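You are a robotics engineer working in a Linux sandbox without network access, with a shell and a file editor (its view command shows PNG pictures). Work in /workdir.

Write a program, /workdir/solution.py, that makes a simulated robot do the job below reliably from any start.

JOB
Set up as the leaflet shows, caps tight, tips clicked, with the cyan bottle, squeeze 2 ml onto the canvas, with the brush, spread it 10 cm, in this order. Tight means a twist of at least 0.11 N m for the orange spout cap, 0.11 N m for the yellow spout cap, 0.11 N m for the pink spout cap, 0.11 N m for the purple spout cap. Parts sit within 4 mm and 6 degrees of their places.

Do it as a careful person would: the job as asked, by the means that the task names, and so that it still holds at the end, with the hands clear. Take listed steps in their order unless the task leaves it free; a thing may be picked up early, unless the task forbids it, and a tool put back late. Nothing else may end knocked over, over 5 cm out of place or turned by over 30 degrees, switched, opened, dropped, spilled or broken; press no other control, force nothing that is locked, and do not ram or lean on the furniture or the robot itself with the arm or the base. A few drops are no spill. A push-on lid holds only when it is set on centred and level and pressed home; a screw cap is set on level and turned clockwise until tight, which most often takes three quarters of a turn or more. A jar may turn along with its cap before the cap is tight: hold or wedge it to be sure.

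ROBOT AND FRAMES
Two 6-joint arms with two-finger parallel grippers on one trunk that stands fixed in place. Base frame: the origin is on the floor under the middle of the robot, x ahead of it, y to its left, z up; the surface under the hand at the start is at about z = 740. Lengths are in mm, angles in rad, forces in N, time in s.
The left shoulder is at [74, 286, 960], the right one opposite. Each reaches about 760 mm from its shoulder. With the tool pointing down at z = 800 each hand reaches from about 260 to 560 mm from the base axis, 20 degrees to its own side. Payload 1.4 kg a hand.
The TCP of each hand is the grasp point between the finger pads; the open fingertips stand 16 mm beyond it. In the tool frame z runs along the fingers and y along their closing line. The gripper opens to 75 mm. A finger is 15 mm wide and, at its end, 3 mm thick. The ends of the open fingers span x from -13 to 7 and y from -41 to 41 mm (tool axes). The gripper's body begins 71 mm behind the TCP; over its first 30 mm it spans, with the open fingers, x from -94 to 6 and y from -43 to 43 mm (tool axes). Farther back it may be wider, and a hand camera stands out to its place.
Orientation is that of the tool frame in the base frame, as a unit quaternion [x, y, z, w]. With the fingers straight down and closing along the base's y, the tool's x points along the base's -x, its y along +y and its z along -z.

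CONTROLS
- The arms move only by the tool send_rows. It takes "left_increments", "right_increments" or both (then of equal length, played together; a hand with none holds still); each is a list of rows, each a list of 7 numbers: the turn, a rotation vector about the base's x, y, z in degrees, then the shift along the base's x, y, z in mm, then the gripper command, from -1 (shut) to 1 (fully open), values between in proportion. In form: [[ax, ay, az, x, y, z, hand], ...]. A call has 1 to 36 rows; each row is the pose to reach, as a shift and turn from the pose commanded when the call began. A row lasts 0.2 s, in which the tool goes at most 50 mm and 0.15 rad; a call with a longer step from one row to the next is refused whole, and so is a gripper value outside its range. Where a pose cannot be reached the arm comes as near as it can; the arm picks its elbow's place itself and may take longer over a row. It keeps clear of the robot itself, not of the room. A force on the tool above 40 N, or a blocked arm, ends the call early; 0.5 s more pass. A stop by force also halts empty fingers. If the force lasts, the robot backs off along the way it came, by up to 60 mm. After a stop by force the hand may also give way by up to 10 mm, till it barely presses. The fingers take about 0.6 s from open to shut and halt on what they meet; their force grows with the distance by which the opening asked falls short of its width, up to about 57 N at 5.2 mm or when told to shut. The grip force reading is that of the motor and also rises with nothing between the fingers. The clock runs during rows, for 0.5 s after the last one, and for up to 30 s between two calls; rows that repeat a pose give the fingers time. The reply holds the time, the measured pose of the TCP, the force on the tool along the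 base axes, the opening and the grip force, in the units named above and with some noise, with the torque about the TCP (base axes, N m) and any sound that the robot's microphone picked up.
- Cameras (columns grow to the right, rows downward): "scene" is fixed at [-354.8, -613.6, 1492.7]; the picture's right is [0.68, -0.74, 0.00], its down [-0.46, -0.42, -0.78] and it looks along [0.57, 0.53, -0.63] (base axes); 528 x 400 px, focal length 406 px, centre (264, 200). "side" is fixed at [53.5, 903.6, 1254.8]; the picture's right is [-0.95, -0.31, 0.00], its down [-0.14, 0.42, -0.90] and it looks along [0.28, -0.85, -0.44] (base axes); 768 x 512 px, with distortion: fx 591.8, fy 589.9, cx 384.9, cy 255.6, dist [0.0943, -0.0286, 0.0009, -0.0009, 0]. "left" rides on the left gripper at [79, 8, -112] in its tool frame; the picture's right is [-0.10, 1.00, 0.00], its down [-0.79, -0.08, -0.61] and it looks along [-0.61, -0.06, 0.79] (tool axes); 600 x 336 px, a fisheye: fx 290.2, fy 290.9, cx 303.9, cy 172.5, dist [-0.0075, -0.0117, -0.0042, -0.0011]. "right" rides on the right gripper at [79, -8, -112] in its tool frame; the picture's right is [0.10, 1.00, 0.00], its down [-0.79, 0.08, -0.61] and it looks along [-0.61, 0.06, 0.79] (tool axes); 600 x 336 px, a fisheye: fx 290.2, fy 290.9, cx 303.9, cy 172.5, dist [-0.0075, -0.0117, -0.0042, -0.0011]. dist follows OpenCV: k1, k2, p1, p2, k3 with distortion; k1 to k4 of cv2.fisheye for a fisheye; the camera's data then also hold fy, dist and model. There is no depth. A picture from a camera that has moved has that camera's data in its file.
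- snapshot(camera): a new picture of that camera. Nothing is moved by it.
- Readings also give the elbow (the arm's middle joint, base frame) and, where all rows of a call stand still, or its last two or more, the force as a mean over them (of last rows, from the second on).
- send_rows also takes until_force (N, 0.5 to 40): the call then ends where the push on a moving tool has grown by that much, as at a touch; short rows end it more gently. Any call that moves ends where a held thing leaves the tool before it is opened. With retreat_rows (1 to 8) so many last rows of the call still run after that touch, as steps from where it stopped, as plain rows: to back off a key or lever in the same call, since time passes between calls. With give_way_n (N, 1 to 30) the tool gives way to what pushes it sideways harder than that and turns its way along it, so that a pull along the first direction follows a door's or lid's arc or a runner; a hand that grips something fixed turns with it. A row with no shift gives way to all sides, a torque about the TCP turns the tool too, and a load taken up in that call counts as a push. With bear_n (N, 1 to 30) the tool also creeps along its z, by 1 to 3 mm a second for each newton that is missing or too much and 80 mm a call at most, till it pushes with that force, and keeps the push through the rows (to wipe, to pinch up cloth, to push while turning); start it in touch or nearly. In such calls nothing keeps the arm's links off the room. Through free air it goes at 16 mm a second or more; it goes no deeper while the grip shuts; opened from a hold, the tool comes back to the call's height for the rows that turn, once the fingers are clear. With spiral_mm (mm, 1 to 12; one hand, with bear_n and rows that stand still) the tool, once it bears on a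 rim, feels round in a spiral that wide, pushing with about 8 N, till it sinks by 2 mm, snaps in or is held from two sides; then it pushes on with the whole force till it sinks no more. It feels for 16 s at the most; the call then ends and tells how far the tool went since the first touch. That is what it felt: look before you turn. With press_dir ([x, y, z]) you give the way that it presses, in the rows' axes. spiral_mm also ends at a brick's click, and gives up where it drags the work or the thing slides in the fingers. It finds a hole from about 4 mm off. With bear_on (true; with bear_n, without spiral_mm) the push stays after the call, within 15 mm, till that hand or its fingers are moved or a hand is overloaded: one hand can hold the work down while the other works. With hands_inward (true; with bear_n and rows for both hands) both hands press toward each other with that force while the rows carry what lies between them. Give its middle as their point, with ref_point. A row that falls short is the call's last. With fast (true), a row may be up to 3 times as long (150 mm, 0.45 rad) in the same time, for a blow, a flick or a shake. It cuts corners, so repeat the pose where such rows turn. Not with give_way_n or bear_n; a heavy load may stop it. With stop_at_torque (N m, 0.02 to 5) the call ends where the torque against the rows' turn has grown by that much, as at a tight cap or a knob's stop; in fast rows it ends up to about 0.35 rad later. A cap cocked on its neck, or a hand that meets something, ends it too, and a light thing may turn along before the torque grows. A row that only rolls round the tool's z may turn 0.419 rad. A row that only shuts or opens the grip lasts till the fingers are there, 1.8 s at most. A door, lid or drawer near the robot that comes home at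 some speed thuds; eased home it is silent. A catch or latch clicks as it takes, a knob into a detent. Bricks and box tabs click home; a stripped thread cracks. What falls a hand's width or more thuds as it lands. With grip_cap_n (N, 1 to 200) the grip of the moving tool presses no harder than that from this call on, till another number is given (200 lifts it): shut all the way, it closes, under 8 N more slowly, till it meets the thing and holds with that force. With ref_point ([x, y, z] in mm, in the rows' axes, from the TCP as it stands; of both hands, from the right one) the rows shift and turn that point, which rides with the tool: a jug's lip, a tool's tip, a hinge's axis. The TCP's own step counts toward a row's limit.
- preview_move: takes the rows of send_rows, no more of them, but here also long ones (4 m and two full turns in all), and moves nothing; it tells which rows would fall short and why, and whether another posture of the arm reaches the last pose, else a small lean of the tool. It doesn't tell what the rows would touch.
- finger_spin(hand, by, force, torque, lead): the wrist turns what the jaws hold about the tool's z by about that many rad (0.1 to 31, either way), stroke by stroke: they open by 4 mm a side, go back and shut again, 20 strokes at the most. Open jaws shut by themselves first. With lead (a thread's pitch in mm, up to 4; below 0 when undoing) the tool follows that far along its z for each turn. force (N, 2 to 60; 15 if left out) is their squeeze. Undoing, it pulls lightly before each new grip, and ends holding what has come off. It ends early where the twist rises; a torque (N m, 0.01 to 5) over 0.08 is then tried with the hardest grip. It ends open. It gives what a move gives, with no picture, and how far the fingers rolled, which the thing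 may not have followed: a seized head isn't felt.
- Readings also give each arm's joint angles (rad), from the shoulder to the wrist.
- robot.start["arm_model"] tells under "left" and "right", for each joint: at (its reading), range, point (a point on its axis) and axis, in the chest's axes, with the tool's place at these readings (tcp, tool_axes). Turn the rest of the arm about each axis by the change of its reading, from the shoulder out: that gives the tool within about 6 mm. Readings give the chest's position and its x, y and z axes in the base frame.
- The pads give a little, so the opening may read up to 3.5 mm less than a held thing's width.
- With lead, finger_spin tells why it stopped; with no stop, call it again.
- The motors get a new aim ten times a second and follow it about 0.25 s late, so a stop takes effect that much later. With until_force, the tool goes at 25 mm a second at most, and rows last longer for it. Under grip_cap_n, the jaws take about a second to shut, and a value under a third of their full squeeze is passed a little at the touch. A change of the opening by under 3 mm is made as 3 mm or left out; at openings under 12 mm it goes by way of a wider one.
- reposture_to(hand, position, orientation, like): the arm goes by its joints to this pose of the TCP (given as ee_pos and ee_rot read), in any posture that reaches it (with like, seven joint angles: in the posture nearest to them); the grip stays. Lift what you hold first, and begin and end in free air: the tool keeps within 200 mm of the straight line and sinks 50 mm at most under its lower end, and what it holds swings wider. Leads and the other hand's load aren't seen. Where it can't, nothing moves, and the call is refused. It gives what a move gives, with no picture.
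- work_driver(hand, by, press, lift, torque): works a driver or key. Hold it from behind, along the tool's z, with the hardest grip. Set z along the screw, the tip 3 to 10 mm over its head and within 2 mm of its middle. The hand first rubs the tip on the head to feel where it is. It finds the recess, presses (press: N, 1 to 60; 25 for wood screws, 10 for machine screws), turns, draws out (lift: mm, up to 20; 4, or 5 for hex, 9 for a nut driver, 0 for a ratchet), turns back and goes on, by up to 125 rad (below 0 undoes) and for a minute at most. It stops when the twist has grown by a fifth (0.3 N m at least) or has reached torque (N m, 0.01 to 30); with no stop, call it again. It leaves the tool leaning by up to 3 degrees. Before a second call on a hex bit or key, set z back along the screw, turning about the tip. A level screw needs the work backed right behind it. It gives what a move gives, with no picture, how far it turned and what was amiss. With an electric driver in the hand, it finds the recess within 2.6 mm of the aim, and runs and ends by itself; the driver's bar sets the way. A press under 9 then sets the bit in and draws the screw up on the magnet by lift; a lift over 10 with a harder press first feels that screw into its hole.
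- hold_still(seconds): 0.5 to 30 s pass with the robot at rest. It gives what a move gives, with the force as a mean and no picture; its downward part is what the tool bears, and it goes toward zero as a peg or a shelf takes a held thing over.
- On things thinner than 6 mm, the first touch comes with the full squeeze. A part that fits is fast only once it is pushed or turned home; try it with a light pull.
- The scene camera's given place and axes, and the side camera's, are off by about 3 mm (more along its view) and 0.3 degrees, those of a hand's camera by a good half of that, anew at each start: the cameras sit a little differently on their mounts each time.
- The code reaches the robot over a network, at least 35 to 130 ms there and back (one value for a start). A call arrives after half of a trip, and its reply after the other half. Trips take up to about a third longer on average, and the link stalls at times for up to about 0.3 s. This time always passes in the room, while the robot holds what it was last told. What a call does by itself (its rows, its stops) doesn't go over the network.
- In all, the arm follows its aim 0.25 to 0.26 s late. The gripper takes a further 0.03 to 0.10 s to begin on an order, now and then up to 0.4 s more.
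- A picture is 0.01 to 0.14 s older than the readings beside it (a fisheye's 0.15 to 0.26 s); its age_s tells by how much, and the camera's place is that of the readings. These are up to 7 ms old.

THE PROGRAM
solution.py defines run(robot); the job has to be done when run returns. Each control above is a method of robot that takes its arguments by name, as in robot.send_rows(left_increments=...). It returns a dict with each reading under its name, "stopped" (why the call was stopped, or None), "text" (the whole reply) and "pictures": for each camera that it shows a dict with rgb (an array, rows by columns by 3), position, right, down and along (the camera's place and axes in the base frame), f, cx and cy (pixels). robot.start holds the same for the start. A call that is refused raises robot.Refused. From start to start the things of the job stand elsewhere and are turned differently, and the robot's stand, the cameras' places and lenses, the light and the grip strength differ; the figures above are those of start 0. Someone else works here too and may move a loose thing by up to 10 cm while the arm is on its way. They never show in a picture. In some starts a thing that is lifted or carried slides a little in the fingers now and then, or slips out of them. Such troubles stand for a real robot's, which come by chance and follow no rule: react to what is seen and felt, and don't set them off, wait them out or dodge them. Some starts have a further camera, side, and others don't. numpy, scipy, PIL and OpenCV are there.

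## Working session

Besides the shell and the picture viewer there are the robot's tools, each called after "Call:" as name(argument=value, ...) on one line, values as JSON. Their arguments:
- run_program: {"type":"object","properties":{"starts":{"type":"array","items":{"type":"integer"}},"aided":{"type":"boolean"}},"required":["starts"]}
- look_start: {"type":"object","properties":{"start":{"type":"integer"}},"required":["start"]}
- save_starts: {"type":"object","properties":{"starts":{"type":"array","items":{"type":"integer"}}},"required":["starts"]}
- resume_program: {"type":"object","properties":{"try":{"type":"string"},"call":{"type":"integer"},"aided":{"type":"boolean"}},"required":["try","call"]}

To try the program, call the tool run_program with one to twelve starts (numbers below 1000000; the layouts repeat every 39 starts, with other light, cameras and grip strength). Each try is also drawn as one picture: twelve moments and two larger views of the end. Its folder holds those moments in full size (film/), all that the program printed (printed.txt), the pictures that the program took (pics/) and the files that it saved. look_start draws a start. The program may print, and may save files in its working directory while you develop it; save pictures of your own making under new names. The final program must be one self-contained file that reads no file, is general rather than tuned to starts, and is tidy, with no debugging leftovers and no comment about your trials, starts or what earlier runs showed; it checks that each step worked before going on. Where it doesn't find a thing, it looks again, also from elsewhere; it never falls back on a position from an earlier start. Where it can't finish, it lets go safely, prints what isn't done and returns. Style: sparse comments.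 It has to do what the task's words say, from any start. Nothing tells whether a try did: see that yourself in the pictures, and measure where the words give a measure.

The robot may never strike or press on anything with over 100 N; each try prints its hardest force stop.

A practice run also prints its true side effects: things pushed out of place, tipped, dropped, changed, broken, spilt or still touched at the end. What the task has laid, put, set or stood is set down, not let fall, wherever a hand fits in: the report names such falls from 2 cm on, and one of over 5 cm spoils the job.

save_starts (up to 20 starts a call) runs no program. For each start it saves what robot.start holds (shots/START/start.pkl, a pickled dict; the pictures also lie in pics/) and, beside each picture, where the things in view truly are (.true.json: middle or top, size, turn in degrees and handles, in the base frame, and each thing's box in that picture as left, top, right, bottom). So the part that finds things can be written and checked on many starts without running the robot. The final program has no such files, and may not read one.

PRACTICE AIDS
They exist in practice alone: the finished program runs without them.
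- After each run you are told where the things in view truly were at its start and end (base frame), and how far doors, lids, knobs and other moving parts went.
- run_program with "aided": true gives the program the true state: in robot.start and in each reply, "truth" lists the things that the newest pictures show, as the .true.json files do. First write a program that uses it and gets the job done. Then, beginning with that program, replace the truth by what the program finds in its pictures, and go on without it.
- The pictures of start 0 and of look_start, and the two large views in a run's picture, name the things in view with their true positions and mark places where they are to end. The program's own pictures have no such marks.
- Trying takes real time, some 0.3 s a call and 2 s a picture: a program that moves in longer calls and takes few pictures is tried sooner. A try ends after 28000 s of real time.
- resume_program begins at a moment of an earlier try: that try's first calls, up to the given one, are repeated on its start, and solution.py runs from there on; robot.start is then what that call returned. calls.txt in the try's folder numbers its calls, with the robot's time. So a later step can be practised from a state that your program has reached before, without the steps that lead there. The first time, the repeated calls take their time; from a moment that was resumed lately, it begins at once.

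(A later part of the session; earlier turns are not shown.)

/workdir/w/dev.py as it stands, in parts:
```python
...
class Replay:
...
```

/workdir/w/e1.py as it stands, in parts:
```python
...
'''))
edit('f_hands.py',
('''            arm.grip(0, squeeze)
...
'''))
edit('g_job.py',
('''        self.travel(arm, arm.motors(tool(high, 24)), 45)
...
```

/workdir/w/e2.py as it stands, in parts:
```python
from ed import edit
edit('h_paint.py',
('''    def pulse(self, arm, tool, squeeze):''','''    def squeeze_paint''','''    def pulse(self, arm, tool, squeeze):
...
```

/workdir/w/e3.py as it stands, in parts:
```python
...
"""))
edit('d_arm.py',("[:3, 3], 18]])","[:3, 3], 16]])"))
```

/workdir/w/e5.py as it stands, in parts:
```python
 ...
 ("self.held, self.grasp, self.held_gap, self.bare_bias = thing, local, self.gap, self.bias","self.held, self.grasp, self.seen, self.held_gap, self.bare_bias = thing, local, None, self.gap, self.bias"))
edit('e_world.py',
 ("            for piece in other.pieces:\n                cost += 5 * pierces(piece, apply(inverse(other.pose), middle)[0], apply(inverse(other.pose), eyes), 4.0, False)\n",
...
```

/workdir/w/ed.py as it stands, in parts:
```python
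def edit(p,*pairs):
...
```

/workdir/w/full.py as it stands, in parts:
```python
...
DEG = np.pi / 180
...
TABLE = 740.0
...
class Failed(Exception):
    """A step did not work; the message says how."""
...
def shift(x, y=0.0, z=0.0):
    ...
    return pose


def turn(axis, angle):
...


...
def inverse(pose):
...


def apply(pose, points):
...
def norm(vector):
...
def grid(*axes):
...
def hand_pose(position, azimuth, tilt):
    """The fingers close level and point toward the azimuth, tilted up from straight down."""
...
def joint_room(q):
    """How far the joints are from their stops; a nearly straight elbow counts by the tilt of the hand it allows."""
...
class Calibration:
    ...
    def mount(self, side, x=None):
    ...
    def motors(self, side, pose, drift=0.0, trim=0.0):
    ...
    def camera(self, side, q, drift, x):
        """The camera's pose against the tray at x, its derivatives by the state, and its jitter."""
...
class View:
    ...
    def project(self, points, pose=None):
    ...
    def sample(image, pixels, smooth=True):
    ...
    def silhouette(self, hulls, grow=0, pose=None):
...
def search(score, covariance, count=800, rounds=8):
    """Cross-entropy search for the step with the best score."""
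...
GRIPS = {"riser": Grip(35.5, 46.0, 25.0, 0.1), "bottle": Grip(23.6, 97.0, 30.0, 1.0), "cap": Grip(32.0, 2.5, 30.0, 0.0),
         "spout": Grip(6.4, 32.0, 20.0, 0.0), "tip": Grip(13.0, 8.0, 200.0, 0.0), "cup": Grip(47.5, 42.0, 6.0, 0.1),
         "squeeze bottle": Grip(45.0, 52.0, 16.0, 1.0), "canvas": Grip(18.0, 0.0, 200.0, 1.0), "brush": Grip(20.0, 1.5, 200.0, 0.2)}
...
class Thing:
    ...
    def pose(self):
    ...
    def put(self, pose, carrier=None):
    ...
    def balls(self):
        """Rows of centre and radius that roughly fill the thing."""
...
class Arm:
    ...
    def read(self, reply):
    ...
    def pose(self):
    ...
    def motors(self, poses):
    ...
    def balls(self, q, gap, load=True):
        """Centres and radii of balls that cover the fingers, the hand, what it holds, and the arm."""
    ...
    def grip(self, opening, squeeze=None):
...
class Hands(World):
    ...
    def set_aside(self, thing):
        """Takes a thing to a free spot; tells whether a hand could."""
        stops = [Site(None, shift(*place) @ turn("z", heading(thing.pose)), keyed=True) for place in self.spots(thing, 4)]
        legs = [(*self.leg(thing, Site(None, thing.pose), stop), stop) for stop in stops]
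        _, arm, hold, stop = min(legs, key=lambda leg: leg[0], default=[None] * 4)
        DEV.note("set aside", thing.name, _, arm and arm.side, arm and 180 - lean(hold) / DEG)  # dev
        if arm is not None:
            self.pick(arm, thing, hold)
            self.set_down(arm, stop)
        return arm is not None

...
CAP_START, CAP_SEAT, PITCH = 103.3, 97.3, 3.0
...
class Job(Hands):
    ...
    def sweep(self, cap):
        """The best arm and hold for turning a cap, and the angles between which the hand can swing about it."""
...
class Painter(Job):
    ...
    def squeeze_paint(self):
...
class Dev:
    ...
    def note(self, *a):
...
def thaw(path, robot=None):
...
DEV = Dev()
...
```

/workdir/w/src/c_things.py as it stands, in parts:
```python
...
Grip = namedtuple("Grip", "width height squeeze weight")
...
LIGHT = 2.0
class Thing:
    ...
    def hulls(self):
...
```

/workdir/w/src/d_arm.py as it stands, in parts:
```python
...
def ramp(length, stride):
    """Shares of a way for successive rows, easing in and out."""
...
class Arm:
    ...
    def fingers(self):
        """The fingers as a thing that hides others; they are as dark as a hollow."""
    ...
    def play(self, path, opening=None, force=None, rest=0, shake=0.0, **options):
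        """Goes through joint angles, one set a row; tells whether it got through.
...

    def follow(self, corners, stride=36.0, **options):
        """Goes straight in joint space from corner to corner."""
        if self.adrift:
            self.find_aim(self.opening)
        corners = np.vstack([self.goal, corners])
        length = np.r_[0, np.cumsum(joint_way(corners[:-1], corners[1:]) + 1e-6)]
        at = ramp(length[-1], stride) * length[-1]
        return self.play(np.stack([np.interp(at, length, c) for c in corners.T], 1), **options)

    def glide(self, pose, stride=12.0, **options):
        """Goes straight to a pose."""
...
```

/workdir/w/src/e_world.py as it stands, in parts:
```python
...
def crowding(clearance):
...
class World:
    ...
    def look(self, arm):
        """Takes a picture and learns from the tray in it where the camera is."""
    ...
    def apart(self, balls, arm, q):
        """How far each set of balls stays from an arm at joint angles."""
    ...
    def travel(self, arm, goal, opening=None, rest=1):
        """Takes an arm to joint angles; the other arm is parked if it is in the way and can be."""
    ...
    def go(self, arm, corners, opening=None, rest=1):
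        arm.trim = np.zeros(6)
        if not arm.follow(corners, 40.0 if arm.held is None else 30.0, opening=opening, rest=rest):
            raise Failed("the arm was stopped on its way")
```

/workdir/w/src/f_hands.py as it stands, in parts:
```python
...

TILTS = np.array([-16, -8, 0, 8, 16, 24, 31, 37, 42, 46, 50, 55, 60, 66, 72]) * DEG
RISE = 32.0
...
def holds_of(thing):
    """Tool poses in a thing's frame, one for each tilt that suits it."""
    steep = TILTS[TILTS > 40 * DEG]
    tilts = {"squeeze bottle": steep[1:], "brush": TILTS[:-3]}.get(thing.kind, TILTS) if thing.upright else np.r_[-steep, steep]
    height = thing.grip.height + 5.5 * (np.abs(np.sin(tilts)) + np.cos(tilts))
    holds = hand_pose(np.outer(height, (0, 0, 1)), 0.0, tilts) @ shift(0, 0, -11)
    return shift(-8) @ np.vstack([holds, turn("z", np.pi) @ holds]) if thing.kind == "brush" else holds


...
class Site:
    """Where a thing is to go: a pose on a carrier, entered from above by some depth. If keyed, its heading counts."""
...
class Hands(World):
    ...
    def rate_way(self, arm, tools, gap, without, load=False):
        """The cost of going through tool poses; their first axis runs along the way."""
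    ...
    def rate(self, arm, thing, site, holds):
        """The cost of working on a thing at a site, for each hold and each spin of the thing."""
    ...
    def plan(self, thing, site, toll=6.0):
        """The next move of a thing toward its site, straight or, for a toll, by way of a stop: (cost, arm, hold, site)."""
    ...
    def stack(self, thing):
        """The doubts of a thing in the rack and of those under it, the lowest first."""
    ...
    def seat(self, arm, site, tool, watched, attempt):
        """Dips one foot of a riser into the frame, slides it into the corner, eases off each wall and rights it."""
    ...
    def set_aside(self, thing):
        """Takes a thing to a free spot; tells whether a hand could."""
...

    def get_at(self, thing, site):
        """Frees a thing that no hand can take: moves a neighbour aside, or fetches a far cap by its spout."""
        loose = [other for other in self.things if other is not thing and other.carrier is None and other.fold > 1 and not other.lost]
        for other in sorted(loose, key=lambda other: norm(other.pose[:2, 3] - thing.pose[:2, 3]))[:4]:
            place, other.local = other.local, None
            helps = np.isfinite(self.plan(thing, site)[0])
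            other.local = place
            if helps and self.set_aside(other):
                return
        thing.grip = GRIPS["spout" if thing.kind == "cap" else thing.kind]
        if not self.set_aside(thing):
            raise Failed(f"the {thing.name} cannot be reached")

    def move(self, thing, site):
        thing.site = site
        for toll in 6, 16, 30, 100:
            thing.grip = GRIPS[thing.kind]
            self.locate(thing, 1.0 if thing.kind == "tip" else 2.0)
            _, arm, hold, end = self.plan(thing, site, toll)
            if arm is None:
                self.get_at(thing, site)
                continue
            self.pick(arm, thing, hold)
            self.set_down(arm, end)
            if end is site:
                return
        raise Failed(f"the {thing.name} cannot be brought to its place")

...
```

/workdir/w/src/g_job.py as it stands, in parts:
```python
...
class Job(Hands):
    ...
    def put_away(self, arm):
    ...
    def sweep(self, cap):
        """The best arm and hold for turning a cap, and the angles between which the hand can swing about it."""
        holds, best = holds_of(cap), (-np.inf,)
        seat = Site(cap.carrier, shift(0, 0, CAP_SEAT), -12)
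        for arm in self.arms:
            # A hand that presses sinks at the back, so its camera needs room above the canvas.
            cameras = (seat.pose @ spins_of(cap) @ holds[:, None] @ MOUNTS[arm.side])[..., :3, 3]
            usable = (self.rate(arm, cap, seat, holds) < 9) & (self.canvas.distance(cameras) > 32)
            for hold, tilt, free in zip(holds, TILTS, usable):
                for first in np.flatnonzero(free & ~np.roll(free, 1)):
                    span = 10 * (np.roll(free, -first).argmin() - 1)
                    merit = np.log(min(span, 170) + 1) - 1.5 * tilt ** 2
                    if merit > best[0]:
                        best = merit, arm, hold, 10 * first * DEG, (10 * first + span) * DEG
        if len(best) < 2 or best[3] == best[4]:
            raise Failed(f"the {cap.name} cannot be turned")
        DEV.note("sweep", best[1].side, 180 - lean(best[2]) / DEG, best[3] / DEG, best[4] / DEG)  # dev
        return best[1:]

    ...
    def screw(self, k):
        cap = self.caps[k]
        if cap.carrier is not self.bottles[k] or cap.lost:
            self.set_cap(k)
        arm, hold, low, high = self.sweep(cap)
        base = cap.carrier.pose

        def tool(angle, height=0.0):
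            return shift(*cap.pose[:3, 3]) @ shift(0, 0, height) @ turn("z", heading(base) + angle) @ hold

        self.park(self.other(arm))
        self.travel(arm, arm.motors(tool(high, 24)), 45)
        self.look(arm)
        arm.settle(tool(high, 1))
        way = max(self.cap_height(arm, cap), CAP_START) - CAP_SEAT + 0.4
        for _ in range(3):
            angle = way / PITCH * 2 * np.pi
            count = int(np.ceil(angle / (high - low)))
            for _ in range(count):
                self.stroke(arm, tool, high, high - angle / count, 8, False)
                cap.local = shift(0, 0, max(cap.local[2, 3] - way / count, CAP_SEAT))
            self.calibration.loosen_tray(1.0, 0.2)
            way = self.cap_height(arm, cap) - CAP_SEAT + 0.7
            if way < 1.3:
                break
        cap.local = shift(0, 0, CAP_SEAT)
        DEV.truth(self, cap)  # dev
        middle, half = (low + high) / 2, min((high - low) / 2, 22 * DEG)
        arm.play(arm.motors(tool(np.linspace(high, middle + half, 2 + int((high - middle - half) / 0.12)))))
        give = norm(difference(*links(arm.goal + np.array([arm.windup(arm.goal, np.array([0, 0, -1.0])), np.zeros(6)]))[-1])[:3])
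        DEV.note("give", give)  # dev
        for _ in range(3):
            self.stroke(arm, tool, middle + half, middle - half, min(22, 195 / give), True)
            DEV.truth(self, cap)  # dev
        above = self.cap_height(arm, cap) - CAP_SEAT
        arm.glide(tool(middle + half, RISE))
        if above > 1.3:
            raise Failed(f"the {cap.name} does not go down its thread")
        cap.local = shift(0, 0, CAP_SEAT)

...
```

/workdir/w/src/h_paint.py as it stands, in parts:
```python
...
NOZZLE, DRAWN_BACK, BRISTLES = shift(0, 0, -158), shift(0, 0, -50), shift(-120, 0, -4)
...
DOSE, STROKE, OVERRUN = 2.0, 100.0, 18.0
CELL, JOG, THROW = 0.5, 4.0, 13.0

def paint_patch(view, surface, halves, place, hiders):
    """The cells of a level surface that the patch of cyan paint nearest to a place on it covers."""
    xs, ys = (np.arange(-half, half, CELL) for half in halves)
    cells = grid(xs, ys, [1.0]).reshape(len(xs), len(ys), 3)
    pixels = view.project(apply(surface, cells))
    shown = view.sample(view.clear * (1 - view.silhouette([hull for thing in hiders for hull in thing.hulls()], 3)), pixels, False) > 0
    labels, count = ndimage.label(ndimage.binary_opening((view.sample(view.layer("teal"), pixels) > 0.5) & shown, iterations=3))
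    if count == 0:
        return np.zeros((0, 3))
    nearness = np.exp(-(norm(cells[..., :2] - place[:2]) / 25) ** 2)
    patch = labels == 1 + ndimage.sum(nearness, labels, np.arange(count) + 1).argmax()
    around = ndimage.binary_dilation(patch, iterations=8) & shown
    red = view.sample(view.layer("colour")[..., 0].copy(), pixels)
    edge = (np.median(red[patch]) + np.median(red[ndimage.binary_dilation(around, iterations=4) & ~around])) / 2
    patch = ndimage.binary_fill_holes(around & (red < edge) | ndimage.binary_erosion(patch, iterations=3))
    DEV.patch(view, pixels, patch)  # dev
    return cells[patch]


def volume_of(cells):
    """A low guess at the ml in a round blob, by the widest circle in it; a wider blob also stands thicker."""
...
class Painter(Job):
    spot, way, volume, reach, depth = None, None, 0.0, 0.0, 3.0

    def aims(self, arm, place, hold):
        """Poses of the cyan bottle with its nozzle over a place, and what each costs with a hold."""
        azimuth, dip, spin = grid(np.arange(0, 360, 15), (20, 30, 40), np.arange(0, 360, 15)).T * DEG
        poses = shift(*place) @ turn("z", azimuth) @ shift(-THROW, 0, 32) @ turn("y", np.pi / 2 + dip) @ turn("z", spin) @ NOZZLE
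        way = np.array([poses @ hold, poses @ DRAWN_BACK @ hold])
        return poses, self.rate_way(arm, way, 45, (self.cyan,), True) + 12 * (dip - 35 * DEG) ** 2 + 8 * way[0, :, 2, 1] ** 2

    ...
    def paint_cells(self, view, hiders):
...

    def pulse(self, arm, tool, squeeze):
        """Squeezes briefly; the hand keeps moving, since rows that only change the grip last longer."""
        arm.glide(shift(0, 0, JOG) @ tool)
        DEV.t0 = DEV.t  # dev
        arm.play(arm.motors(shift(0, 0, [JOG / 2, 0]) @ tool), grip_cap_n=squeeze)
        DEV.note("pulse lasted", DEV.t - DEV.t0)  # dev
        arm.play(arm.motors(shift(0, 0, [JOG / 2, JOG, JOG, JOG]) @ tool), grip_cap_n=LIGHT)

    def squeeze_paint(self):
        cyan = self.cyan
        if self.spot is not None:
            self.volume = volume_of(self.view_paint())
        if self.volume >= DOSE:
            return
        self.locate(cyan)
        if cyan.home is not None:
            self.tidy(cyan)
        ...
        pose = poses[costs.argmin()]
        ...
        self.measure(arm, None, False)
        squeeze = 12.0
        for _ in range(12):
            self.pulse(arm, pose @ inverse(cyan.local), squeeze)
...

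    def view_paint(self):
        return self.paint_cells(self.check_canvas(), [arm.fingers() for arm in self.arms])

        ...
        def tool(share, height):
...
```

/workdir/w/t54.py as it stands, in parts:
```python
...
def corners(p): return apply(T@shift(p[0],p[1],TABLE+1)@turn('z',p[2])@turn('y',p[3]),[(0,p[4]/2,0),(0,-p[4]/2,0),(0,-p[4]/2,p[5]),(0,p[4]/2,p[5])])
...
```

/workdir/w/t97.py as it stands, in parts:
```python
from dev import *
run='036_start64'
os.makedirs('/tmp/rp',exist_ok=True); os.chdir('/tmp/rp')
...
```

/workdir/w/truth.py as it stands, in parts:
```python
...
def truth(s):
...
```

```bash
cd /workdir/w; sed -n 1,135p src/c_things.py
```

```text
# ---------------------------------------------------------------- things

class Piece:
    """A convex body. Its paint names the layer that shows its outline.

    An inlay is a mark on another piece; an empty piece fills with paint only when its thing is tipped over.
    """

    def __init__(self, points, paint=None, inlay=False, empty=False):
        self.points, self.paint, self.inlay, self.empty = np.asarray(points, float), paint, inlay, empty
        self.planes = np.unique(ConvexHull(self.points).equations.round(5), axis=0)


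def drum(low, low_radius, high, high_radius, paint=None, **marks):
    angle = np.arange(24) * np.pi / 12
    rings = [np.c_[r * np.cos(angle), r * np.sin(angle), np.full(24, z)] for z, r in ((low, low_radius), (high, high_radius))]
    return Piece(np.vstack(rings), paint, **marks)


def block(xs, ys, zs, paint=None):
    return Piece(grid(*(np.linspace(a, b, 2 + int(abs(b - a) // 40)) for a, b in (xs, ys)), zs), paint)


def oval_bar(sections, paint):
    angle = np.arange(12) * np.pi / 6
    return Piece(np.vstack([np.c_[np.full(12, x), wide * np.cos(angle), 7.5 + thick * np.sin(angle)]
                            for x, wide, thick in sections]), paint)


def pieces_of(kind, paint):
    """A thing's origin is under its middle; that of the brush is under its neck, with x toward the bristles."""
    if kind == "riser":
        body = Piece(np.vstack([grid((-h, h), (-h, h), [z]) for h, z in ((21.75, 5.7), (17.1, 55), (17.05, 59.2), (16, 60))]), paint)
        foot = np.vstack([grid((h - 9.4, h), (h - 9.4, h), [z]) for h, z in ((22.3, 0.9), (21.75, 5.7))])
        return [body] + [Piece(foot * (x, y, 1), paint) for x, y in grid((1, -1), (1, -1))]
    if kind == "bottle":
        return [drum(2.1, 21.9, 81.2, 21.9, paint), drum(81.2, 21.9, 90.8, 14.4, paint), drum(90.8, 14.4, 94.4, 14.2, paint),
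                drum(94.4, 11.8, 110, 11.8), drum(109.5, 9.3, 110, 9.3, paint, inlay=True)]
    if kind == "cap":
        return [drum(0.2, 16, 15.3, 16, paint), drum(15.3, 7.4, 29.3, 6.2, paint), drum(29.3, 3.3, 38.3, 2.9, paint),
                drum(38.3, 2.9, 40, 1.6, paint)]
    if kind == "tip":
        return [drum(0.2, 6.2, 15.5, 6.4, paint), drum(15.5, 6.4, 18.5, 4.3, paint)]
    if kind == "cup":
        return [drum(0, 20, 59.5, 25), drum(59.3, 23.5, 59.9, 23.5, paint, inlay=True)]
    if kind == "squeeze bottle":
        return [drum(0, 21.5, 84, 21.5, paint), drum(84, 22, 95, 22, paint, empty=True), drum(95, 22, 111, 13.5, paint, empty=True),
                drum(111, 16, 128, 16), drum(128, 4.5, 158, 2)]
    if kind == "canvas":
        return [block((-63.1, 63.1), (-126.6, 126.6), (-0.5, 17.6), paint)]
    if kind == "brush":
        return [oval_bar([(-88, 4, 3), (-84, 8.5, 5), (-74, 11, 6), (-55, 12.2, 6.5), (-35, 11.2, 6.3), (0, 8.2, 5.5)], paint),
                oval_bar([(0, 8.2, 5.5), (34, 18.5, 6.5)], paint), oval_bar([(34, 20, 7.5), (70, 20, 7.5)], "yellow"),
                block((70, 122), (-19.5, 19.5), (2, 13))]
    if kind == "stand":
        return [block((-45, 45), (53, 75), (0, 50)), block((-45, 45), (-75, -53), (0, 50)), block((-28, 28), (-53, 53), (0, 8))]
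    return [block((-87, 167), (-175, 175), (TABLE, MAT)), block((95, 167), (-175, 175), (MAT, RACK_TOP))]


# The height is that of the fingers' lowest corner; squeeze and weight are in N.
Grip = namedtuple("Grip", "width height squeeze weight")
GRIPS = {"riser": Grip(35.5, 46.0, 25.0, 0.1), "bottle": Grip(23.6, 97.0, 30.0, 1.0), "cap": Grip(32.0, 2.5, 30.0, 0.0),
         "spout": Grip(6.4, 32.0, 20.0, 0.0), "tip": Grip(13.0, 8.0, 200.0, 0.0), "cup": Grip(47.5, 42.0, 6.0, 0.1),
         "squeeze bottle": Grip(45.0, 52.0, 16.0, 1.0), "canvas": Grip(18.0, 0.0, 200.0, 1.0), "brush": Grip(20.0, 1.5, 200.0, 0.2)}
# The squeeze that holds the cyan bottle on its side and lets no paint out.
LIGHT = 2.0


class Thing:
    """A part of the kit. It rides on its carrier (the tray, a hand or another thing), if it has one."""

    def __init__(self, name, kind, paint=None, pieces=None):
        self.name, self.kind, self.paint, self.grip = name, kind, paint, GRIPS.get(kind)
        self.pieces = pieces or pieces_of(kind, paint)
        self.points = np.vstack([piece.points for piece in self.pieces])
        self.middle = (self.points.min(0) + self.points.max(0)) / 2
        self.radius = norm(self.points - self.middle).max()
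        self.carrier, self.local, self.doubt, self.home, self.site = None, None, None, None, None
        self.level = TABLE + 50 * (kind == "canvas")
        self.fold = {"riser": 4, "canvas": 1, "brush": 1}.get(kind, 36)
        self.convincing = 0.3 if kind == "cup" else 0.45
        self.lost = True

    @property
    def pose(self):
        return self.local if self.carrier is None or self.local is None else self.carrier.pose @ self.local

    @property
    def upright(self):
        return self.local is None or lean(self.pose) < 45 * DEG

    def attitudes(self):
        """The poses in which the thing can rest at the origin."""
        angles = {"riser": [95.3], "cup": [85.2], "cap": [90, 120], "canvas": [], "brush": []}.get(self.kind, [90])
        return [np.eye(4)] + [shift(0, 0, -apply(pose, self.points)[:, 2].min()) @ pose for pose in turn("y", np.array(angles) * DEG)]

    def bare(self):
        """The same shape, to be told by any edges along its unpainted pieces."""
        return Thing(self.name, self.kind, pieces=[Piece(piece.points, None if piece.paint else "plain", piece.inlay) for piece in self.pieces])

    def put(self, pose, carrier=None):
        self.carrier, self.local = carrier, pose if carrier is None else inverse(carrier.pose) @ pose

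    def rides_on(self, other):
        return self.carrier is other or isinstance(self.carrier, Thing) and self.carrier.rides_on(other)

    def hulls(self):
        return [apply(self.pose, piece.points) for piece in self.pieces]

    def balls(self):
        """Rows of centre and radius that roughly fill the thing."""
        low, high = self.points.min(0), self.points.max(0)
        counts = (high - low) // 44 * 2 + 1 + 2 * (np.arange(3) == 2)
        centres = low + (grid(*map(np.arange, counts)) + 0.5) / counts * (high - low)
        return np.c_[centres, np.maximum(-self.distance(centres, np.eye(4)), 0) + 6]

    def distance(self, points, pose=None):
        """How far points lie outside the thing; too little near its corners, and only rough when far."""
        local = apply(inverse(self.pose if pose is None else pose), points)
        distance = norm(local - np.clip(local, self.points.min(0), self.points.max(0)))
        near = distance < 60
        inside = np.min([(local[near] @ piece.planes[:, :3].T + piece.planes[:, 3]).max(-1) for piece in self.pieces], 0)
        distance[near] = np.where(distance[near] > 0, np.maximum(inside, distance[near]), inside)
        return distance


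def pierces(piece, eye, targets, grow, beyond):
    """Whether the rays from the eye to the targets (and on past them, with `beyond`) pass through a piece."""
    height = piece.planes[:, :3] @ eye + piece.planes[:, 3] - grow
    rate = (targets - eye) @ piece.planes[:, :3].T + 1e-12
    enter = np.where(rate < 0, -height / rate, 0.0).max(1)
    return (enter < np.where(rate > 0, -height / rate, np.inf).min(1)) & ((enter < 1) | beyond)
```

```bash
cd /workdir/w; cat >> t97.py <<'E'
print()
for g in 'cap','spout':
  t.grip=GRIPS[g]
  for tilt in 50,55,60,63,66:
    h=t.grip.height+5.5*(np.sin(tilt*DEG)+np.cos(tilt*DEG)); H=hand_pose((0,0,h),0.0,tilt*DEG)@shift(0,0,-11); tool=t.pose@turn('z',-12*DEG)@H
    q=a.motors(np.array([tool,shift(0,0,12)@tool,shift(0,0,32)@tool,shift(-20,4,25)@tool])); c,r=a.balls(q[:1],30)
    print(g,tilt,joint_room(q).round(3),((c[...,2]-r-TABLE)[...,8:]).min().round(1))
E
python t97.py | tail -10; python - <<'E'
import sys; sys.path.insert(0,'/workdir/w')
from truth import truth
import numpy as np
L=[]
for s in range(39):
    for t in truth(s):
        c=np.array(t['centre'][:2]); L.append((round(min(np.hypot(*(c-(74,286))),np.hypot(*(c-(74,-286))))),s,t['name']))
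print(sorted(L)[::-1][:24])
E
```

```text
cap 50 [-0.27 -0.27 -0.27 -0.27] 13.6
cap 55 [-0.27 -0.27 -0.27 -0.07] 0.7
cap 60 [-0.27 -0.27 -0.27  0.05] -13.0
cap 63 [-0.07 -0.03  0.    0.08] -21.3
cap 66 [0.02 0.02 0.03 0.11] -29.2
spout 50 [-0.27 -0.27 -0.27 -0.27] 41.3
spout 55 [-0.27 -0.27 -0.27 -0.1 ] 29.2
spout 60 [-0.27 -0.27 -0.27  0.05] 16.2
spout 63 [0.   0.   0.   0.09] 8.2
spout 66 [0.03 0.03 0.04 0.12] 0.3
[(728, 25, 'pink spout cap'), (692, 2, 'small drip cup'), (690, 3, 'pink spout cap'), (682, 38, 'short yellow bottle'), (677, 29, 'pink spout cap'), (664, 30, 'short purple bottle'), (663, 28, 'pink spout tip'), (660, 31, 'pink spout tip'), (659, 17, 'orange spout cap'), (654, 8, 'orange spout cap'), (648, 4, 'short yellow bottle'), (641, 28, 'short yellow bottle'), (640, 31, 'small drip cup'), (634, 25, 'short orange bottle'), (630, 17, 'pink spout tip'), (625, 12, 'small drip cup'), (624, 9, 'orange spout cap'), (622, 24, 'pink spout tip'), (617, 17, 'pink spout cap'), (614, 2, 'short yellow bottle'), (613, 36, 'pink spout cap'), (613, 31, 'short yellow bottle'), (612, 24, 'small drip cup'), (611, 38, 'yellow spout tip')]
```

```bash
cd /workdir/w; cat > t98.py <<'E'
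import glob,re
n=0
for f in sorted(glob.glob('/workdir/runs/0[23]*/log.txt')):
    r=f.split('/')[3]
    if int(r[:3])<24: continue
    L=open(f).read().splitlines(); n+=1
    for i,l in enumerate(L):
        if 'TROUBLE' in l and 'slipped' in l:
            name=re.search(r'the (.*) slipped',l)[1]; out=[]
            for m in L[i+1:]:
                if 'STEP' in m: break
                if 'seek '+name in m and 'None' not in m: last=re.sub(r'\s+','',m.split('array')[1])[1:-2]; out=[o for o in out if not o.startswith('[')]+[last]
                if 'GAVE UP' in m or 'TROUBLE' in m: out.append(m.split('] ',1)[1][-28:])
            print(r,name,*out[:4],sep=' | ')
print(n)
E
python t98.py
```

```text
025_start13 | cyan bottle
025_start14 | riser | UBLE a place is out of reach | UBLE a place is out of reach | the fingers missed the riser | [378.13,336.76,739.99]
028_start0 | orange cap | [258.32,-58.69,739.77]
028_start0 | drip cup |  the drip cup has been moved |  the drip cup has been moved | [601.31,-158.69,759.72] | e drip cup cannot be reached
028_start0 | cyan bottle | e cyan bottle has been moved | tle slipped from the fingers | tle slipped from the fingers | e cyan bottle has been moved
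028_start0 | cyan bottle | tle slipped from the fingers | e cyan bottle has been moved | [261.72,14.48,769.] | e cyan bottle has been moved
028_start0 | cyan bottle | e cyan bottle has been moved | [261.72,14.48,769.] | e cyan bottle has been moved | e cyan bottle has been moved
028_start6 | riser | UBLE no free way for the arm | UBLE no free way for the arm | UBLE no free way for the arm | UBLE no free way for the arm
029_start13 | riser | [414.58,325.17,739.85]
029_start13 | orange cap | [564.01,139.45,857.01]
029_start13 | pink tip | [647.77,-265.74,746.41]
029_start13 | cyan bottle | tle slipped from the fingers | [275.67,151.45,761.95] | nnot be brought to its place | nnot be brought to its place
029_start13 | cyan bottle | [275.67,151.45,761.95] | nnot be brought to its place | nnot be brought to its place | nnot be brought to its place
029_start17 | riser | [492.8,-108.48,758.6]
029_start17 | purple cap | [635.16,-279.71,739.93]
029_start17 | yellow tip | [607.98,4.59,760.14] | yellow tip cannot be reached | yellow tip cannot be reached | yellow tip cannot be reached
029_start17 | cyan bottle | [587.98,-340.5,740.14]
029_start22 | riser | [250.5,204.82,762.71] |  the riser cannot be reached |  the riser cannot be reached |  the riser cannot be reached
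029_start22 | pink cap | [456.79,-345.33,740.01]
029_start22 | purple tip | [522.4,-336.04,739.96]
029_start22 | drip cup | [468.63,-311.75,759.91]
029_start26 | orange bottle | [552.41,243.89,768.22]
029_start26 | yellow cap | [610.51,-63.39,739.91]
029_start26 | orange tip | [446.12,-130.89,740.06]
029_start26 | drip cup | [552.76,-32.5,755.04]
029_start3 | yellow bottle | [436.91,-252.31,740.1]
029_start3 | cyan bottle | [547.24,-103.76,771.21] | yan bottle cannot be reached | yan bottle cannot be reached | yan bottle cannot be reached
036_start58 | orange bottle | [482.42,-229.22,762.1] | nge bottle cannot be reached | nge bottle cannot be reached | nge bottle cannot be reached
82
```

```bash
cd /workdir/w; grep -n "orange tip (" ../runs/036_start56/log.txt | head -3 | cut -c1-140; grep "view \|TROUBLE" ../runs/036_start56/log.txt | awk '{c=substr($1,2)+0} c>=448 && c<=471' | cut -c1-120; ls ../runs/036_start56/pics | grep png | awk -F_ '$1>=490 && $1<=530' | tr '\n' ' '
```

```text
59:[26 t49 c48] seek orange tip (0.91, array([ 651.79, -213.18,  740.07]))
79:[26 t49 c50] orange tip (array([ 651.79, -213.18,  740.07]), np.float64(-3.4094409449008274e-06))
1040:[455 t1264 c103] seek orange tip (0.69, array([ 748.81, -251.4 ,  739.99]))
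[448 t1249 c103] view 137 right - tray [536.35  -5.26  -0.26]
[451 t1257 c103] TROUBLE Failed the arm was stopped on its way
[455 t1264 c103] view 138 right placed tray [535.2   -5.62  -0.23]
[457 t1268 c104] view 139 right - tray [535.2   -5.62  -0.23]
[463 t1280 c104] TROUBLE Failed the fingers missed the orange tip
[467 t1289 c104] view 140 right placed tray [535.79  -5.61  -0.6 ]
[469 t1292 c105] view 141 right placed tray [536.44  -6.23  -0.8 ]
[471 t1296 c105] view 142 right - tray [536.44  -6.23  -0.8 ]
[471 t1296 c107] TROUBLE Failed the orange tip cannot be reached
494_right.png 500_right.png 507_right.png 509_right.png 519_right.png 521_right.png 523_right.png 527_right.png 
```

```bash
cd /workdir/w; python mont.py 2 1 /tmp/m.png ../runs/036_start56/pics/{500,507,509,519}_right.png
```

```text
(no output)
```

View /tmp/m.png

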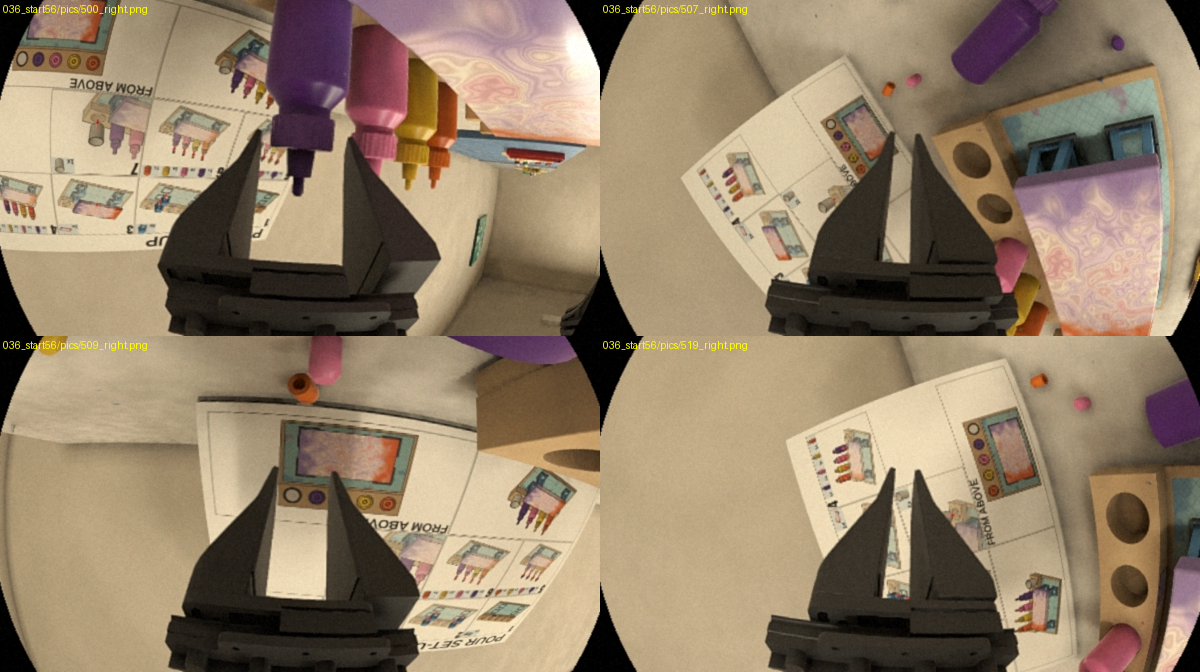

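```bash
cd /workdir/w; cp -r src src_old10; python - <<'E'
import glob,re
R=[]
for f in sorted(glob.glob('/workdir/runs/03*/log.txt')):
    last=0; T=None; r=f.split('/')[3]; gf=None
    for l in open(f):
        if "'grip_cap_n': 12.0" in l: gf=re.search(r'gf ([\d.]+)',l)[1]
        if 'pulse lasted' in l: T=float(l.split()[-1])
        m=re.search(r'DOSE ([\d.]+) volume ([\d.]+)',l)
        if m and T:
            v=float(m[2]); 
            if v>0: R.append((T,r,m[1],gf,round(last,2),round(v-last,2)))
            last=v
for r in sorted(R): 
    if int(r[1][:3])>=33: print(*r,end=' | ')
E
```

```text
0.9 034_start43 12.00 10.40 0 0.79 | 0.9 034_start43 12.00 10.40 0.79 0.71 | 0.9 034_start43 12.00 10.40 1.5 1.0 | 0.9 034_start47 12.00 10.30 0 0.75 | 0.9 034_start47 12.00 10.30 1.71 1.07 | 0.9 034_start48 12.00 11.90 0 1.31 | 0.9 034_start48 12.00 11.90 1.31 0.97 | 0.9 035_start39 12.00 11.00 0 0.98 | 0.9 035_start40 12.00 11.20 0 1.03 | 0.9 035_start42 12.00 11.10 0 0.86 | 0.9 035_start45 11.69 10.30 0.85 1.27 | 0.9 035_start45 12.00 10.30 0 0.85 | 0.9 036_start62 12.00 10.00 1.55 0.74 | 0.9 036_start65 12.00 10.50 0 1.14 | 1.0 034_start46 12.00 10.40 0 0.87 | 1.0 034_start46 12.00 10.40 0.87 1.38 | 1.0 034_start47 12.00 10.30 0.75 0.96 | 1.0 034_start50 12.00 10.80 0 1.09 | 1.0 034_start51 12.00 10.60 0 0.79 | 1.0 035_start39 11.27 11.00 0.98 1.27 | 1.0 035_start40 11.09 11.20 1.03 1.3 | 1.0 035_start41 11.77 11.10 1.14 1.42 | 1.0 035_start42 11.64 11.10 0.86 1.38 | 1.0 035_start44 11.45 11.20 1.22 1.37 | 1.0 035_start44 12.00 11.20 0 1.22 | 1.0 035_start49 10.50 11.20 1.38 1.3 | 1.0 035_start49 12.00 11.20 0 1.38 | 1.0 035_start50 11.51 10.80 0.9 1.18 | 1.0 035_start50 12.00 10.80 0 0.9 | 1.0 035_start52 11.25 10.80 1.38 1.1 | 1.0 035_start52 12.00 10.80 0 1.38 | 1.0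 035_start53 11.14 11.80 1.02 0.0 | 1.0 035_start53 12.00 11.80 0 1.02 | 1.0 035_start53 12.31 11.80 1.02 1.19 | 1.0 036_start55 12.00 11.20 0 1.01 | 1.0 036_start55 12.00 11.20 1.01 1.1 | 1.0 036_start56 12.00 11.60 0 1.12 | 1.0 036_start56 12.00 11.60 1.12 1.25 | 1.0 036_start57 12.00 11.50 0 1.45 | 1.0 036_start57 12.00 11.50 1.45 1.68 | 1.0 036_start59 12.00 11.00 0 1.36 | 1.0 036_start61 12.00 9.90 0 1.07 | 1.0 036_start61 12.00 9.90 1.07 0.68 | 1.0 036_start61 12.00 9.90 1.75 1.42 | 1.0 036_start62 12.00 10.00 0 0.7 | 1.0 036_start62 12.00 10.00 0.7 0.85 | 1.0 036_start63 12.00 10.00 0 0.93 | 1.0 036_start63 12.00 10.00 0.93 1.74 | 1.0 036_start65 12.00 10.50 1.14 1.39 | 1.1 034_start50 12.00 10.80 1.09 1.12 | 1.1 035_start41 10.74 11.10 1.14 0.0 | 1.1 035_start41 12.00 11.10 0 1.14 | 1.1 035_start44 10.51 11.20 1.22 0.0 | 1.2 034_start51 12.00 10.60 0.79 1.26 | 1.2 035_start52 10.50 10.80 1.38 0.0 | 1.2 036_start59 12.00 11.00 1.36 1.92 | 
```

```bash
cd /workdir/w; cat > e50.py <<'E'
from ed import edit
edit('d_arm.py',
('''    def follow(self, corners, stride=36.0, **options):
        """Goes straight in joint space from corner to corner."""''',
'''    def follow(self, corners, stride, opening, rest):
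        """Goes straight in joint space from corner to corner. Fingers open at once, but close only on arrival."""'''),
('''        return self.play(np.stack([np.interp(at, length, c) for c in corners.T], 1), **options)''',
'''        if opening is not None:
            opening = np.where(np.arange(len(at)) < len(at) - 2, max(opening, self.opening), opening)
        return self.play(np.stack([np.interp(at, length, c) for c in corners.T], 1), opening, rest=rest)'''))
edit('e_world.py',('''30.0, opening=opening, rest=rest)''','''30.0, opening, rest)'''))
edit('c_things.py',('''Grip(6.4, 32.0, 20.0, 0.0)''','''Grip(6.4, 33.0, 20.0, 0.0)'''))
edit('f_hands.py',
('''46, 50, 55, 60, 66, 72]) * DEG''','''46, 50, 55, 60, 63, 65, 67, 72]) * DEG'''),
('''    steep = TILTS[TILTS > 40 * DEG]
    tilts = {"squeeze bottle": steep[1:], "brush": TILTS[:-3]}.get(thing.kind, TILTS) if thing.upright else np.r_[-steep, steep]
''','''    tilts = {"squeeze bottle": TILTS[9:], "brush": TILTS[:12]}.get(thing.kind, TILTS)
    if not thing.upright:
        tilts = np.outer((-1, 1), (42, 46, 50, 55, 60, 66, 72, 79, 86)).ravel() * DEG
'''),
('    def get_at(self','    def move(self','''    def make_room(self, thing, site, toll, worth):
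        """Sets a neighbour aside if moving a thing then costs less than some worth; tells whether it did."""
        loose = [other for other in self.things if other is not thing and other.carrier is None and other.fold > 1 and not other.lost]
        for other in sorted(loose, key=lambda other: norm(other.pose[:2, 3] - thing.pose[:2, 3]))[:4]:
            place, other.local = other.local, None
            helps = self.plan(thing, site, toll)[0] < worth
            other.local = place
            if helps and self.set_aside(other):
                return True
        return False

    def fetch(self, thing):
        """Brings a thing nearer that cannot go to its site from where it is; a far cap is taken by its spout."""
        thing.grip = GRIPS["spout" if thing.kind == "cap" else thing.kind]
        if not self.set_aside(thing):
            raise Failed(f"the {thing.name} cannot be reached")

'''),
('''            _, arm, hold, end = self.plan(thing, site, toll)
            if arm is None:
                self.get_at(thing, site)
                continue
''','''            cost, arm, hold, end = self.plan(thing, site, toll)
            if cost > toll + 12 and self.make_room(thing, site, toll, cost - 6):
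                cost, arm, hold, end = self.plan(thing, site, toll)
            if arm is None:
                self.fetch(thing)
                continue
'''))
edit('g_job.py',
('''            for hold, tilt, free in zip(holds, TILTS, usable):
''','''            entered = np.isfinite(self.rate(arm, cap, Site(seat.carrier, seat.local), holds))
            for hold, tilt, free, entries in zip(holds, TILTS, usable, entered):
'''),
('''                    if merit > best[0]:
''','''                    if merit > best[0] and entries[(first + span // 20) % 36]:
'''),
('''        base = cap.carrier.pose
''','''        base, middle, half = cap.carrier.pose, (low + high) / 2, min((high - low) / 2, 22 * DEG)
'''),
('''        self.travel(arm, arm.motors(tool(high, 24)), 45)
        self.look(arm)
''','''        self.travel(arm, arm.motors(tool(middle, 24)), 45)
        self.look(arm)
        shares = ramp(max(high - middle, 0.4), 0.13)
        arm.play(arm.motors(tool(middle + shares * (high - middle), 24 - 23 * shares)))
'''),
('''        middle, half = (low + high) / 2, min((high - low) / 2, 22 * DEG)
        arm.play(arm.motors(tool(np.linspace(high''','''        arm.play(arm.motors(tool(np.linspace(high'''),
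('''        arm.glide(tool(middle + half, RISE))
''','''        arm.glide(tool(middle, RISE))
'''))
edit('h_paint.py',
('''def paint_patch(view''','''def shows(view, points, hiders):
    """Whether points lie in a picture and clear of the hands and of other things."""
    clear = view.clear * (1 - view.silhouette([hull for thing in hiders for hull in thing.hulls()], 3))
    return view.sample(clear, view.project(points), False) > 0


def paint_patch(view'''),
('''    pixels = view.project(apply(surface, cells))
''','''    pixels, shown = view.project(apply(surface, cells)), shows(view, apply(surface, cells), hiders)
'''),
('''    shown = view.sample(view.clear * (1 - view.silhouette([hull for thing in hiders for hull in thing.hulls()], 3)), pixels, False) > 0
''',''),
('    def pulse(self','    def squeeze_paint','''    def aside(self, arm, tool, place):
        """A pose near a given one in which the hand does not hide a place from the other hand's camera."""
        other, offsets = self.other(arm), grid(np.arange(-150, 151, 30), np.arange(-150, 151, 30), (0, 30))
        ray = (other.pose @ self.calibration.mount(other.side))[:3, 3] - place
        way = np.array([shift(*offsets.T * share) @ tool for share in (1, 0.5)])
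        centres, radii = arm.balls(arm.motors(way[0]), arm.gap)
        gaps = (norm(np.cross(centres - place, ray / norm(ray))) - radii).min(-1)
        cost = self.rate_way(arm, way, arm.gap, (), True) + norm(offsets) / 30 + np.interp(gaps, (0, 24), (30, 0))
        cost += crowding(self.apart((centres, radii), other, other.q) - 35)
        DEV.note("aside", offsets[cost.argmin()], cost.min(), gaps[cost.argmin()], gaps[norm(offsets) == 0])  # dev
        return way[0, cost.argmin()] if np.isfinite(cost.min()) else tool

    def pulse(self, arm, tool, rows):
        """Squeezes briefly; the hand keeps moving, since rows that only change the grip last longer."""
        arm.glide(shift(0, 0, JOG) @ tool)
        DEV.t0 = DEV.t  # dev
        arm.play(arm.motors(shift(0, 0, [JOG / 2, 0][-rows:]) @ tool), grip_cap_n=self.squeeze)
        DEV.note("pulse lasted", DEV.t - DEV.t0)  # dev
        arm.play(arm.motors(shift(0, 0, [JOG / 2, JOG, JOG, JOG]) @ tool), grip_cap_n=LIGHT)

    def dose(self, arm, pose, place):
        """Squeezes the held bottle at a pose, pulse by pulse, and measures the blob after each."""
        aim, back = pose @ inverse(self.cyan.local), pose @ DRAWN_BACK @ inverse(self.cyan.local)
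        aside, hiders, dry = self.aside(arm, back, place), [self.cyan], 0
        while self.volume < DOSE:
            self.pulse(arm, aim, 1 if self.volume > 0.5 and not dry else 2)
            arm.glide(back)
            arm.glide(aside, 24.0)
            view, hiders = self.look(self.other(arm)), [self.cyan, arm.fingers()]
            volume = volume_of(self.paint_cells(view, hiders))
            DEV.note("DOSE", self.squeeze, "volume", volume, shows(view, place + grid((-8, 8), (-8, 8), [0]), hiders))  # dev
            if volume < DOSE and not shows(view, place + grid((-8, 8), (-8, 8), [0]), hiders).all():
                raise Failed("the paint cannot be watched")
            dry, self.volume = (dry + 1) * (volume < self.volume + 0.1), volume
            self.squeeze = min(self.squeeze + (dry > 1), 16.0)
            if dry > 2:
                raise Failed("too little paint comes out")

'''.replace('aside, hiders, dry = self.aside(arm, back, place), [self.cyan], 0','aside, dry = self.aside(arm, back, place), 0')),
('''        squeeze = 12.0
        for _ in range(12):''','    def view_paint','''        self.dose(arm, pose, place)
        self.put_away(arm)

'''),
('''    spot, way, volume, reach, depth = None, None, 0.0, 0.0, 3.0''','''    spot, way = None, None
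    squeeze, volume, depth, reach = 12.0, 0.0, 3.0, 0.0'''))
E
python e50.py; cat t20.py; python build.py y5.py
```

```text
from mock import *
run=sys.argv[1]; s=int(run.split('start')[1])
w,m=mock_world(f'/workdir/runs/{run}/state_survey.pkl',s%39)
def ch(arm,cap): return cap.local[2,3]
w.cap_height=ch
full.paint_patch=lambda view,surface,halves,place,hiders: (lambda c:c[norm(c[:,:2])<14]+np.r_[place[:2],0])(grid(np.arange(-15,15,.5),np.arange(-15,15,.5),[1]))
def timed(f,*a):
    t,c,n=m.t,time.process_time(),m.n; f(*a); print(f.__name__,a,'sim %.0f cpu %.1f pics %d'%(m.t-t,time.process_time()-c,m.n-n),flush=True)
for k in range(4): timed(w.place_riser,k)
timed(w.place_canvas)
for f in (w.place_bottle,w.screw,w.fit_tip):
    for k in range(4): timed(f,k)
timed(w.place_cup); timed(w.squeeze_paint); timed(w.find_paint); timed(w.spread_paint); print(m.t,m.n,time.process_time())
2585 lines
```

```bash
cd /workdir/w; cat > t99.py <<'E'
from dev import *
os.makedirs('/tmp/rp',exist_ok=True); os.chdir('/tmp/rp')
class Stop(Exception): pass
def stop(*a,**k): raise Stop
notes=[]
for run in '036_start54','036_start60','036_start57','036_start62','036_start63':
    R=Replay(run); w=thaw(f'/workdir/runs/{run}/state_checking_the_canvas.pkl',R); R.i=1+DEV.calls
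    DEV.note=lambda *a: (a[0] in ('aside','aim')) and print(run,*a)
    w.pulse=stop
    try: w.squeeze_paint()
    except Stop: pass
    except AssertionError as e: print(run,'diverged',e)
DEV.note=lambda *a: (a[0] in ('plan','set aside','sweep')) and print('  ',*a)
w=thaw('/workdir/runs/036_start58/state_orange_bottle.pkl',Replay('036_start58')); print(58)
w.plan(w.bottles[0],w.bottles[0].site)
w=thaw('/workdir/runs/036_start64/state_orange_cap.pkl',Replay('036_start64')); print(64)
w.pick=lambda *a: None; 
def sd(arm,stop): print('   set down at',stop.pose[:3,3]); w.moved=stop
w.set_down=sd
site=Site(w.bottles[1], shift(0, 0, CAP_START), 110 - CAP_START)
c=w.plan(w.caps[1],site)[0]; print(w.make_room(w.caps[1],site,6,c-6))
w.cyan.put(w.moved.pose); w.plan(w.caps[1],site)
w=thaw('/workdir/runs/036_start64/state_yellow_cap.pkl',Replay('036_start64')); w.pick=lambda *a: None; w.set_down=sd
for d in (0,0),(3,0),(6,0),(-3,0):
    w.caps[2].put(shift(778.45+d[0],-432.7,740)); 
    try: w.fetch(w.caps[2])
    except Failed as e: print(e)
w=thaw('/workdir/runs/036_start55/state_orange_cap.pkl',Replay('036_start55')); w.sweep(w.caps[0])
E
python t99.py 2>&1 | sed 's/np.float64//g' | cut -c1-170; python t20.py 034_start48 2>&1 | tail -30 | cut -c1-150
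```

```text
036_start54 aim 1.491593347759804 29.999999999999986 az -45.000000000000014 closing 0.07634138412601439
036_start54 aside [-30. -60.   0.] 3.1349029604107432 34.85486389597611 [-9.15]
036_start60 aim 1.5838388347100156 29.999999999999986 az -45.000000000000014 closing 0.14924874171229002
036_start60 aside [  0. -60.   0.] 2.9720798877617733 24.271513121625816 [-9.55]
036_start57 aim 1.403870629108094 29.999999999999986 az -45.000000000000014 closing 0.07666333558780748
036_start57 aside [  0. -30.   0.] 2.1568094063349843 36.43661923571457 [20.78]
036_start62 aim 2.643333527461794 29.999999999999986 az 119.99999999999999 closing -0.3673787930542616
036_start62 aside [0. 0. 0.] 1.3295753587110815 51.86252559155557 [51.86]
036_start63 aim 3.892063206420911 29.999999999999986 az -45.000000000000014 closing 0.43209174812527446
036_start63 aside [0. 0. 0.] 1.7456223756258042 54.09809359511049 [54.1]
58
   plan orange bottle 17.725793686972978 right [387.66 243.9 ] 86.00000000000001
64
   plan yellow cap 27.970099029976694 right [368.57 -86.45] 46.0
   plan yellow cap 10.424619109525764 right [368.57 -86.45] 42.0
   set aside cyan bottle 1.4968055156508813 right 46.0
   set down at [ 429.97 -235.88  740.  ]
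True
   plan yellow cap 10.424619109525764 right [368.57 -86.45] 42.0
   set aside pink cap 23.768609706637484 right 65.0
   set down at [ 429.44 -235.45  740.  ]
   set aside pink cap inf None None
the pink cap cannot be reached
   set aside pink cap inf None None
the pink cap cannot be reached
   set aside pink cap 15.981872794622923 right 65.0
   set down at [ 429.44 -235.45  740.  ]
   sweep left 16.0 210.0 400.0
place_riser (0,) sim 38 cpu 1.4 pics 7
place_riser (1,) sim 35 cpu 1.3 pics 7
place_riser (2,) sim 44 cpu 1.4 pics 7
place_riser (3,) sim 35 cpu 1.2 pics 7
place_canvas () sim 49 cpu 1.7 pics 9
place_bottle (0,) sim 38 cpu 1.5 pics 7
place_bottle (1,) sim 41 cpu 1.2 pics 7
place_bottle (2,) sim 33 cpu 1.3 pics 7
place_bottle (3,) sim 31 cpu 1.2 pics 7
screw (0,) sim 175 cpu 3.9 pics 11
screw (1,) sim 136 cpu 1.8 pics 8
screw (2,) sim 138 cpu 2.0 pics 8
screw (3,) sim 143 cpu 1.9 pics 8
fit_tip (0,) sim 67 cpu 3.9 pics 10
fit_tip (1,) sim 41 cpu 1.5 pics 8
fit_tip (2,) sim 39 cpu 1.6 pics 8
fit_tip (3,) sim 36 cpu 1.5 pics 7
place_cup () sim 33 cpu 1.1 pics 7
squeeze_paint () sim 60 cpu 2.0 pics 5
find_paint () sim 4 cpu 0.1 pics 1
Traceback (most recent call last):
  File "/workdir/w/t20.py", line 13, in <module>
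    timed(w.place_cup); timed(w.squeeze_paint); timed(w.find_paint); timed(w.spread_paint); print(m.t,m.n,time.process_time())
                                                                     ~~~~~^^^^^^^^^^^^^^^^
  File "/workdir/w/t20.py", line 8, in timed
    t,c,n=m.t,time.process_time(),m.n; f(*a); print(f.__name__,a,'sim %.0f cpu %.1f pics %d'%(m.t-t,time.process_time()-c,m.n-n),flush=True)
                                       ~^^^^
  File "/workdir/w/full.py", line 2374, in spread_paint
    raise Failed("the paint is not spread far enough")
full.Failed: the paint is not spread far enough
```

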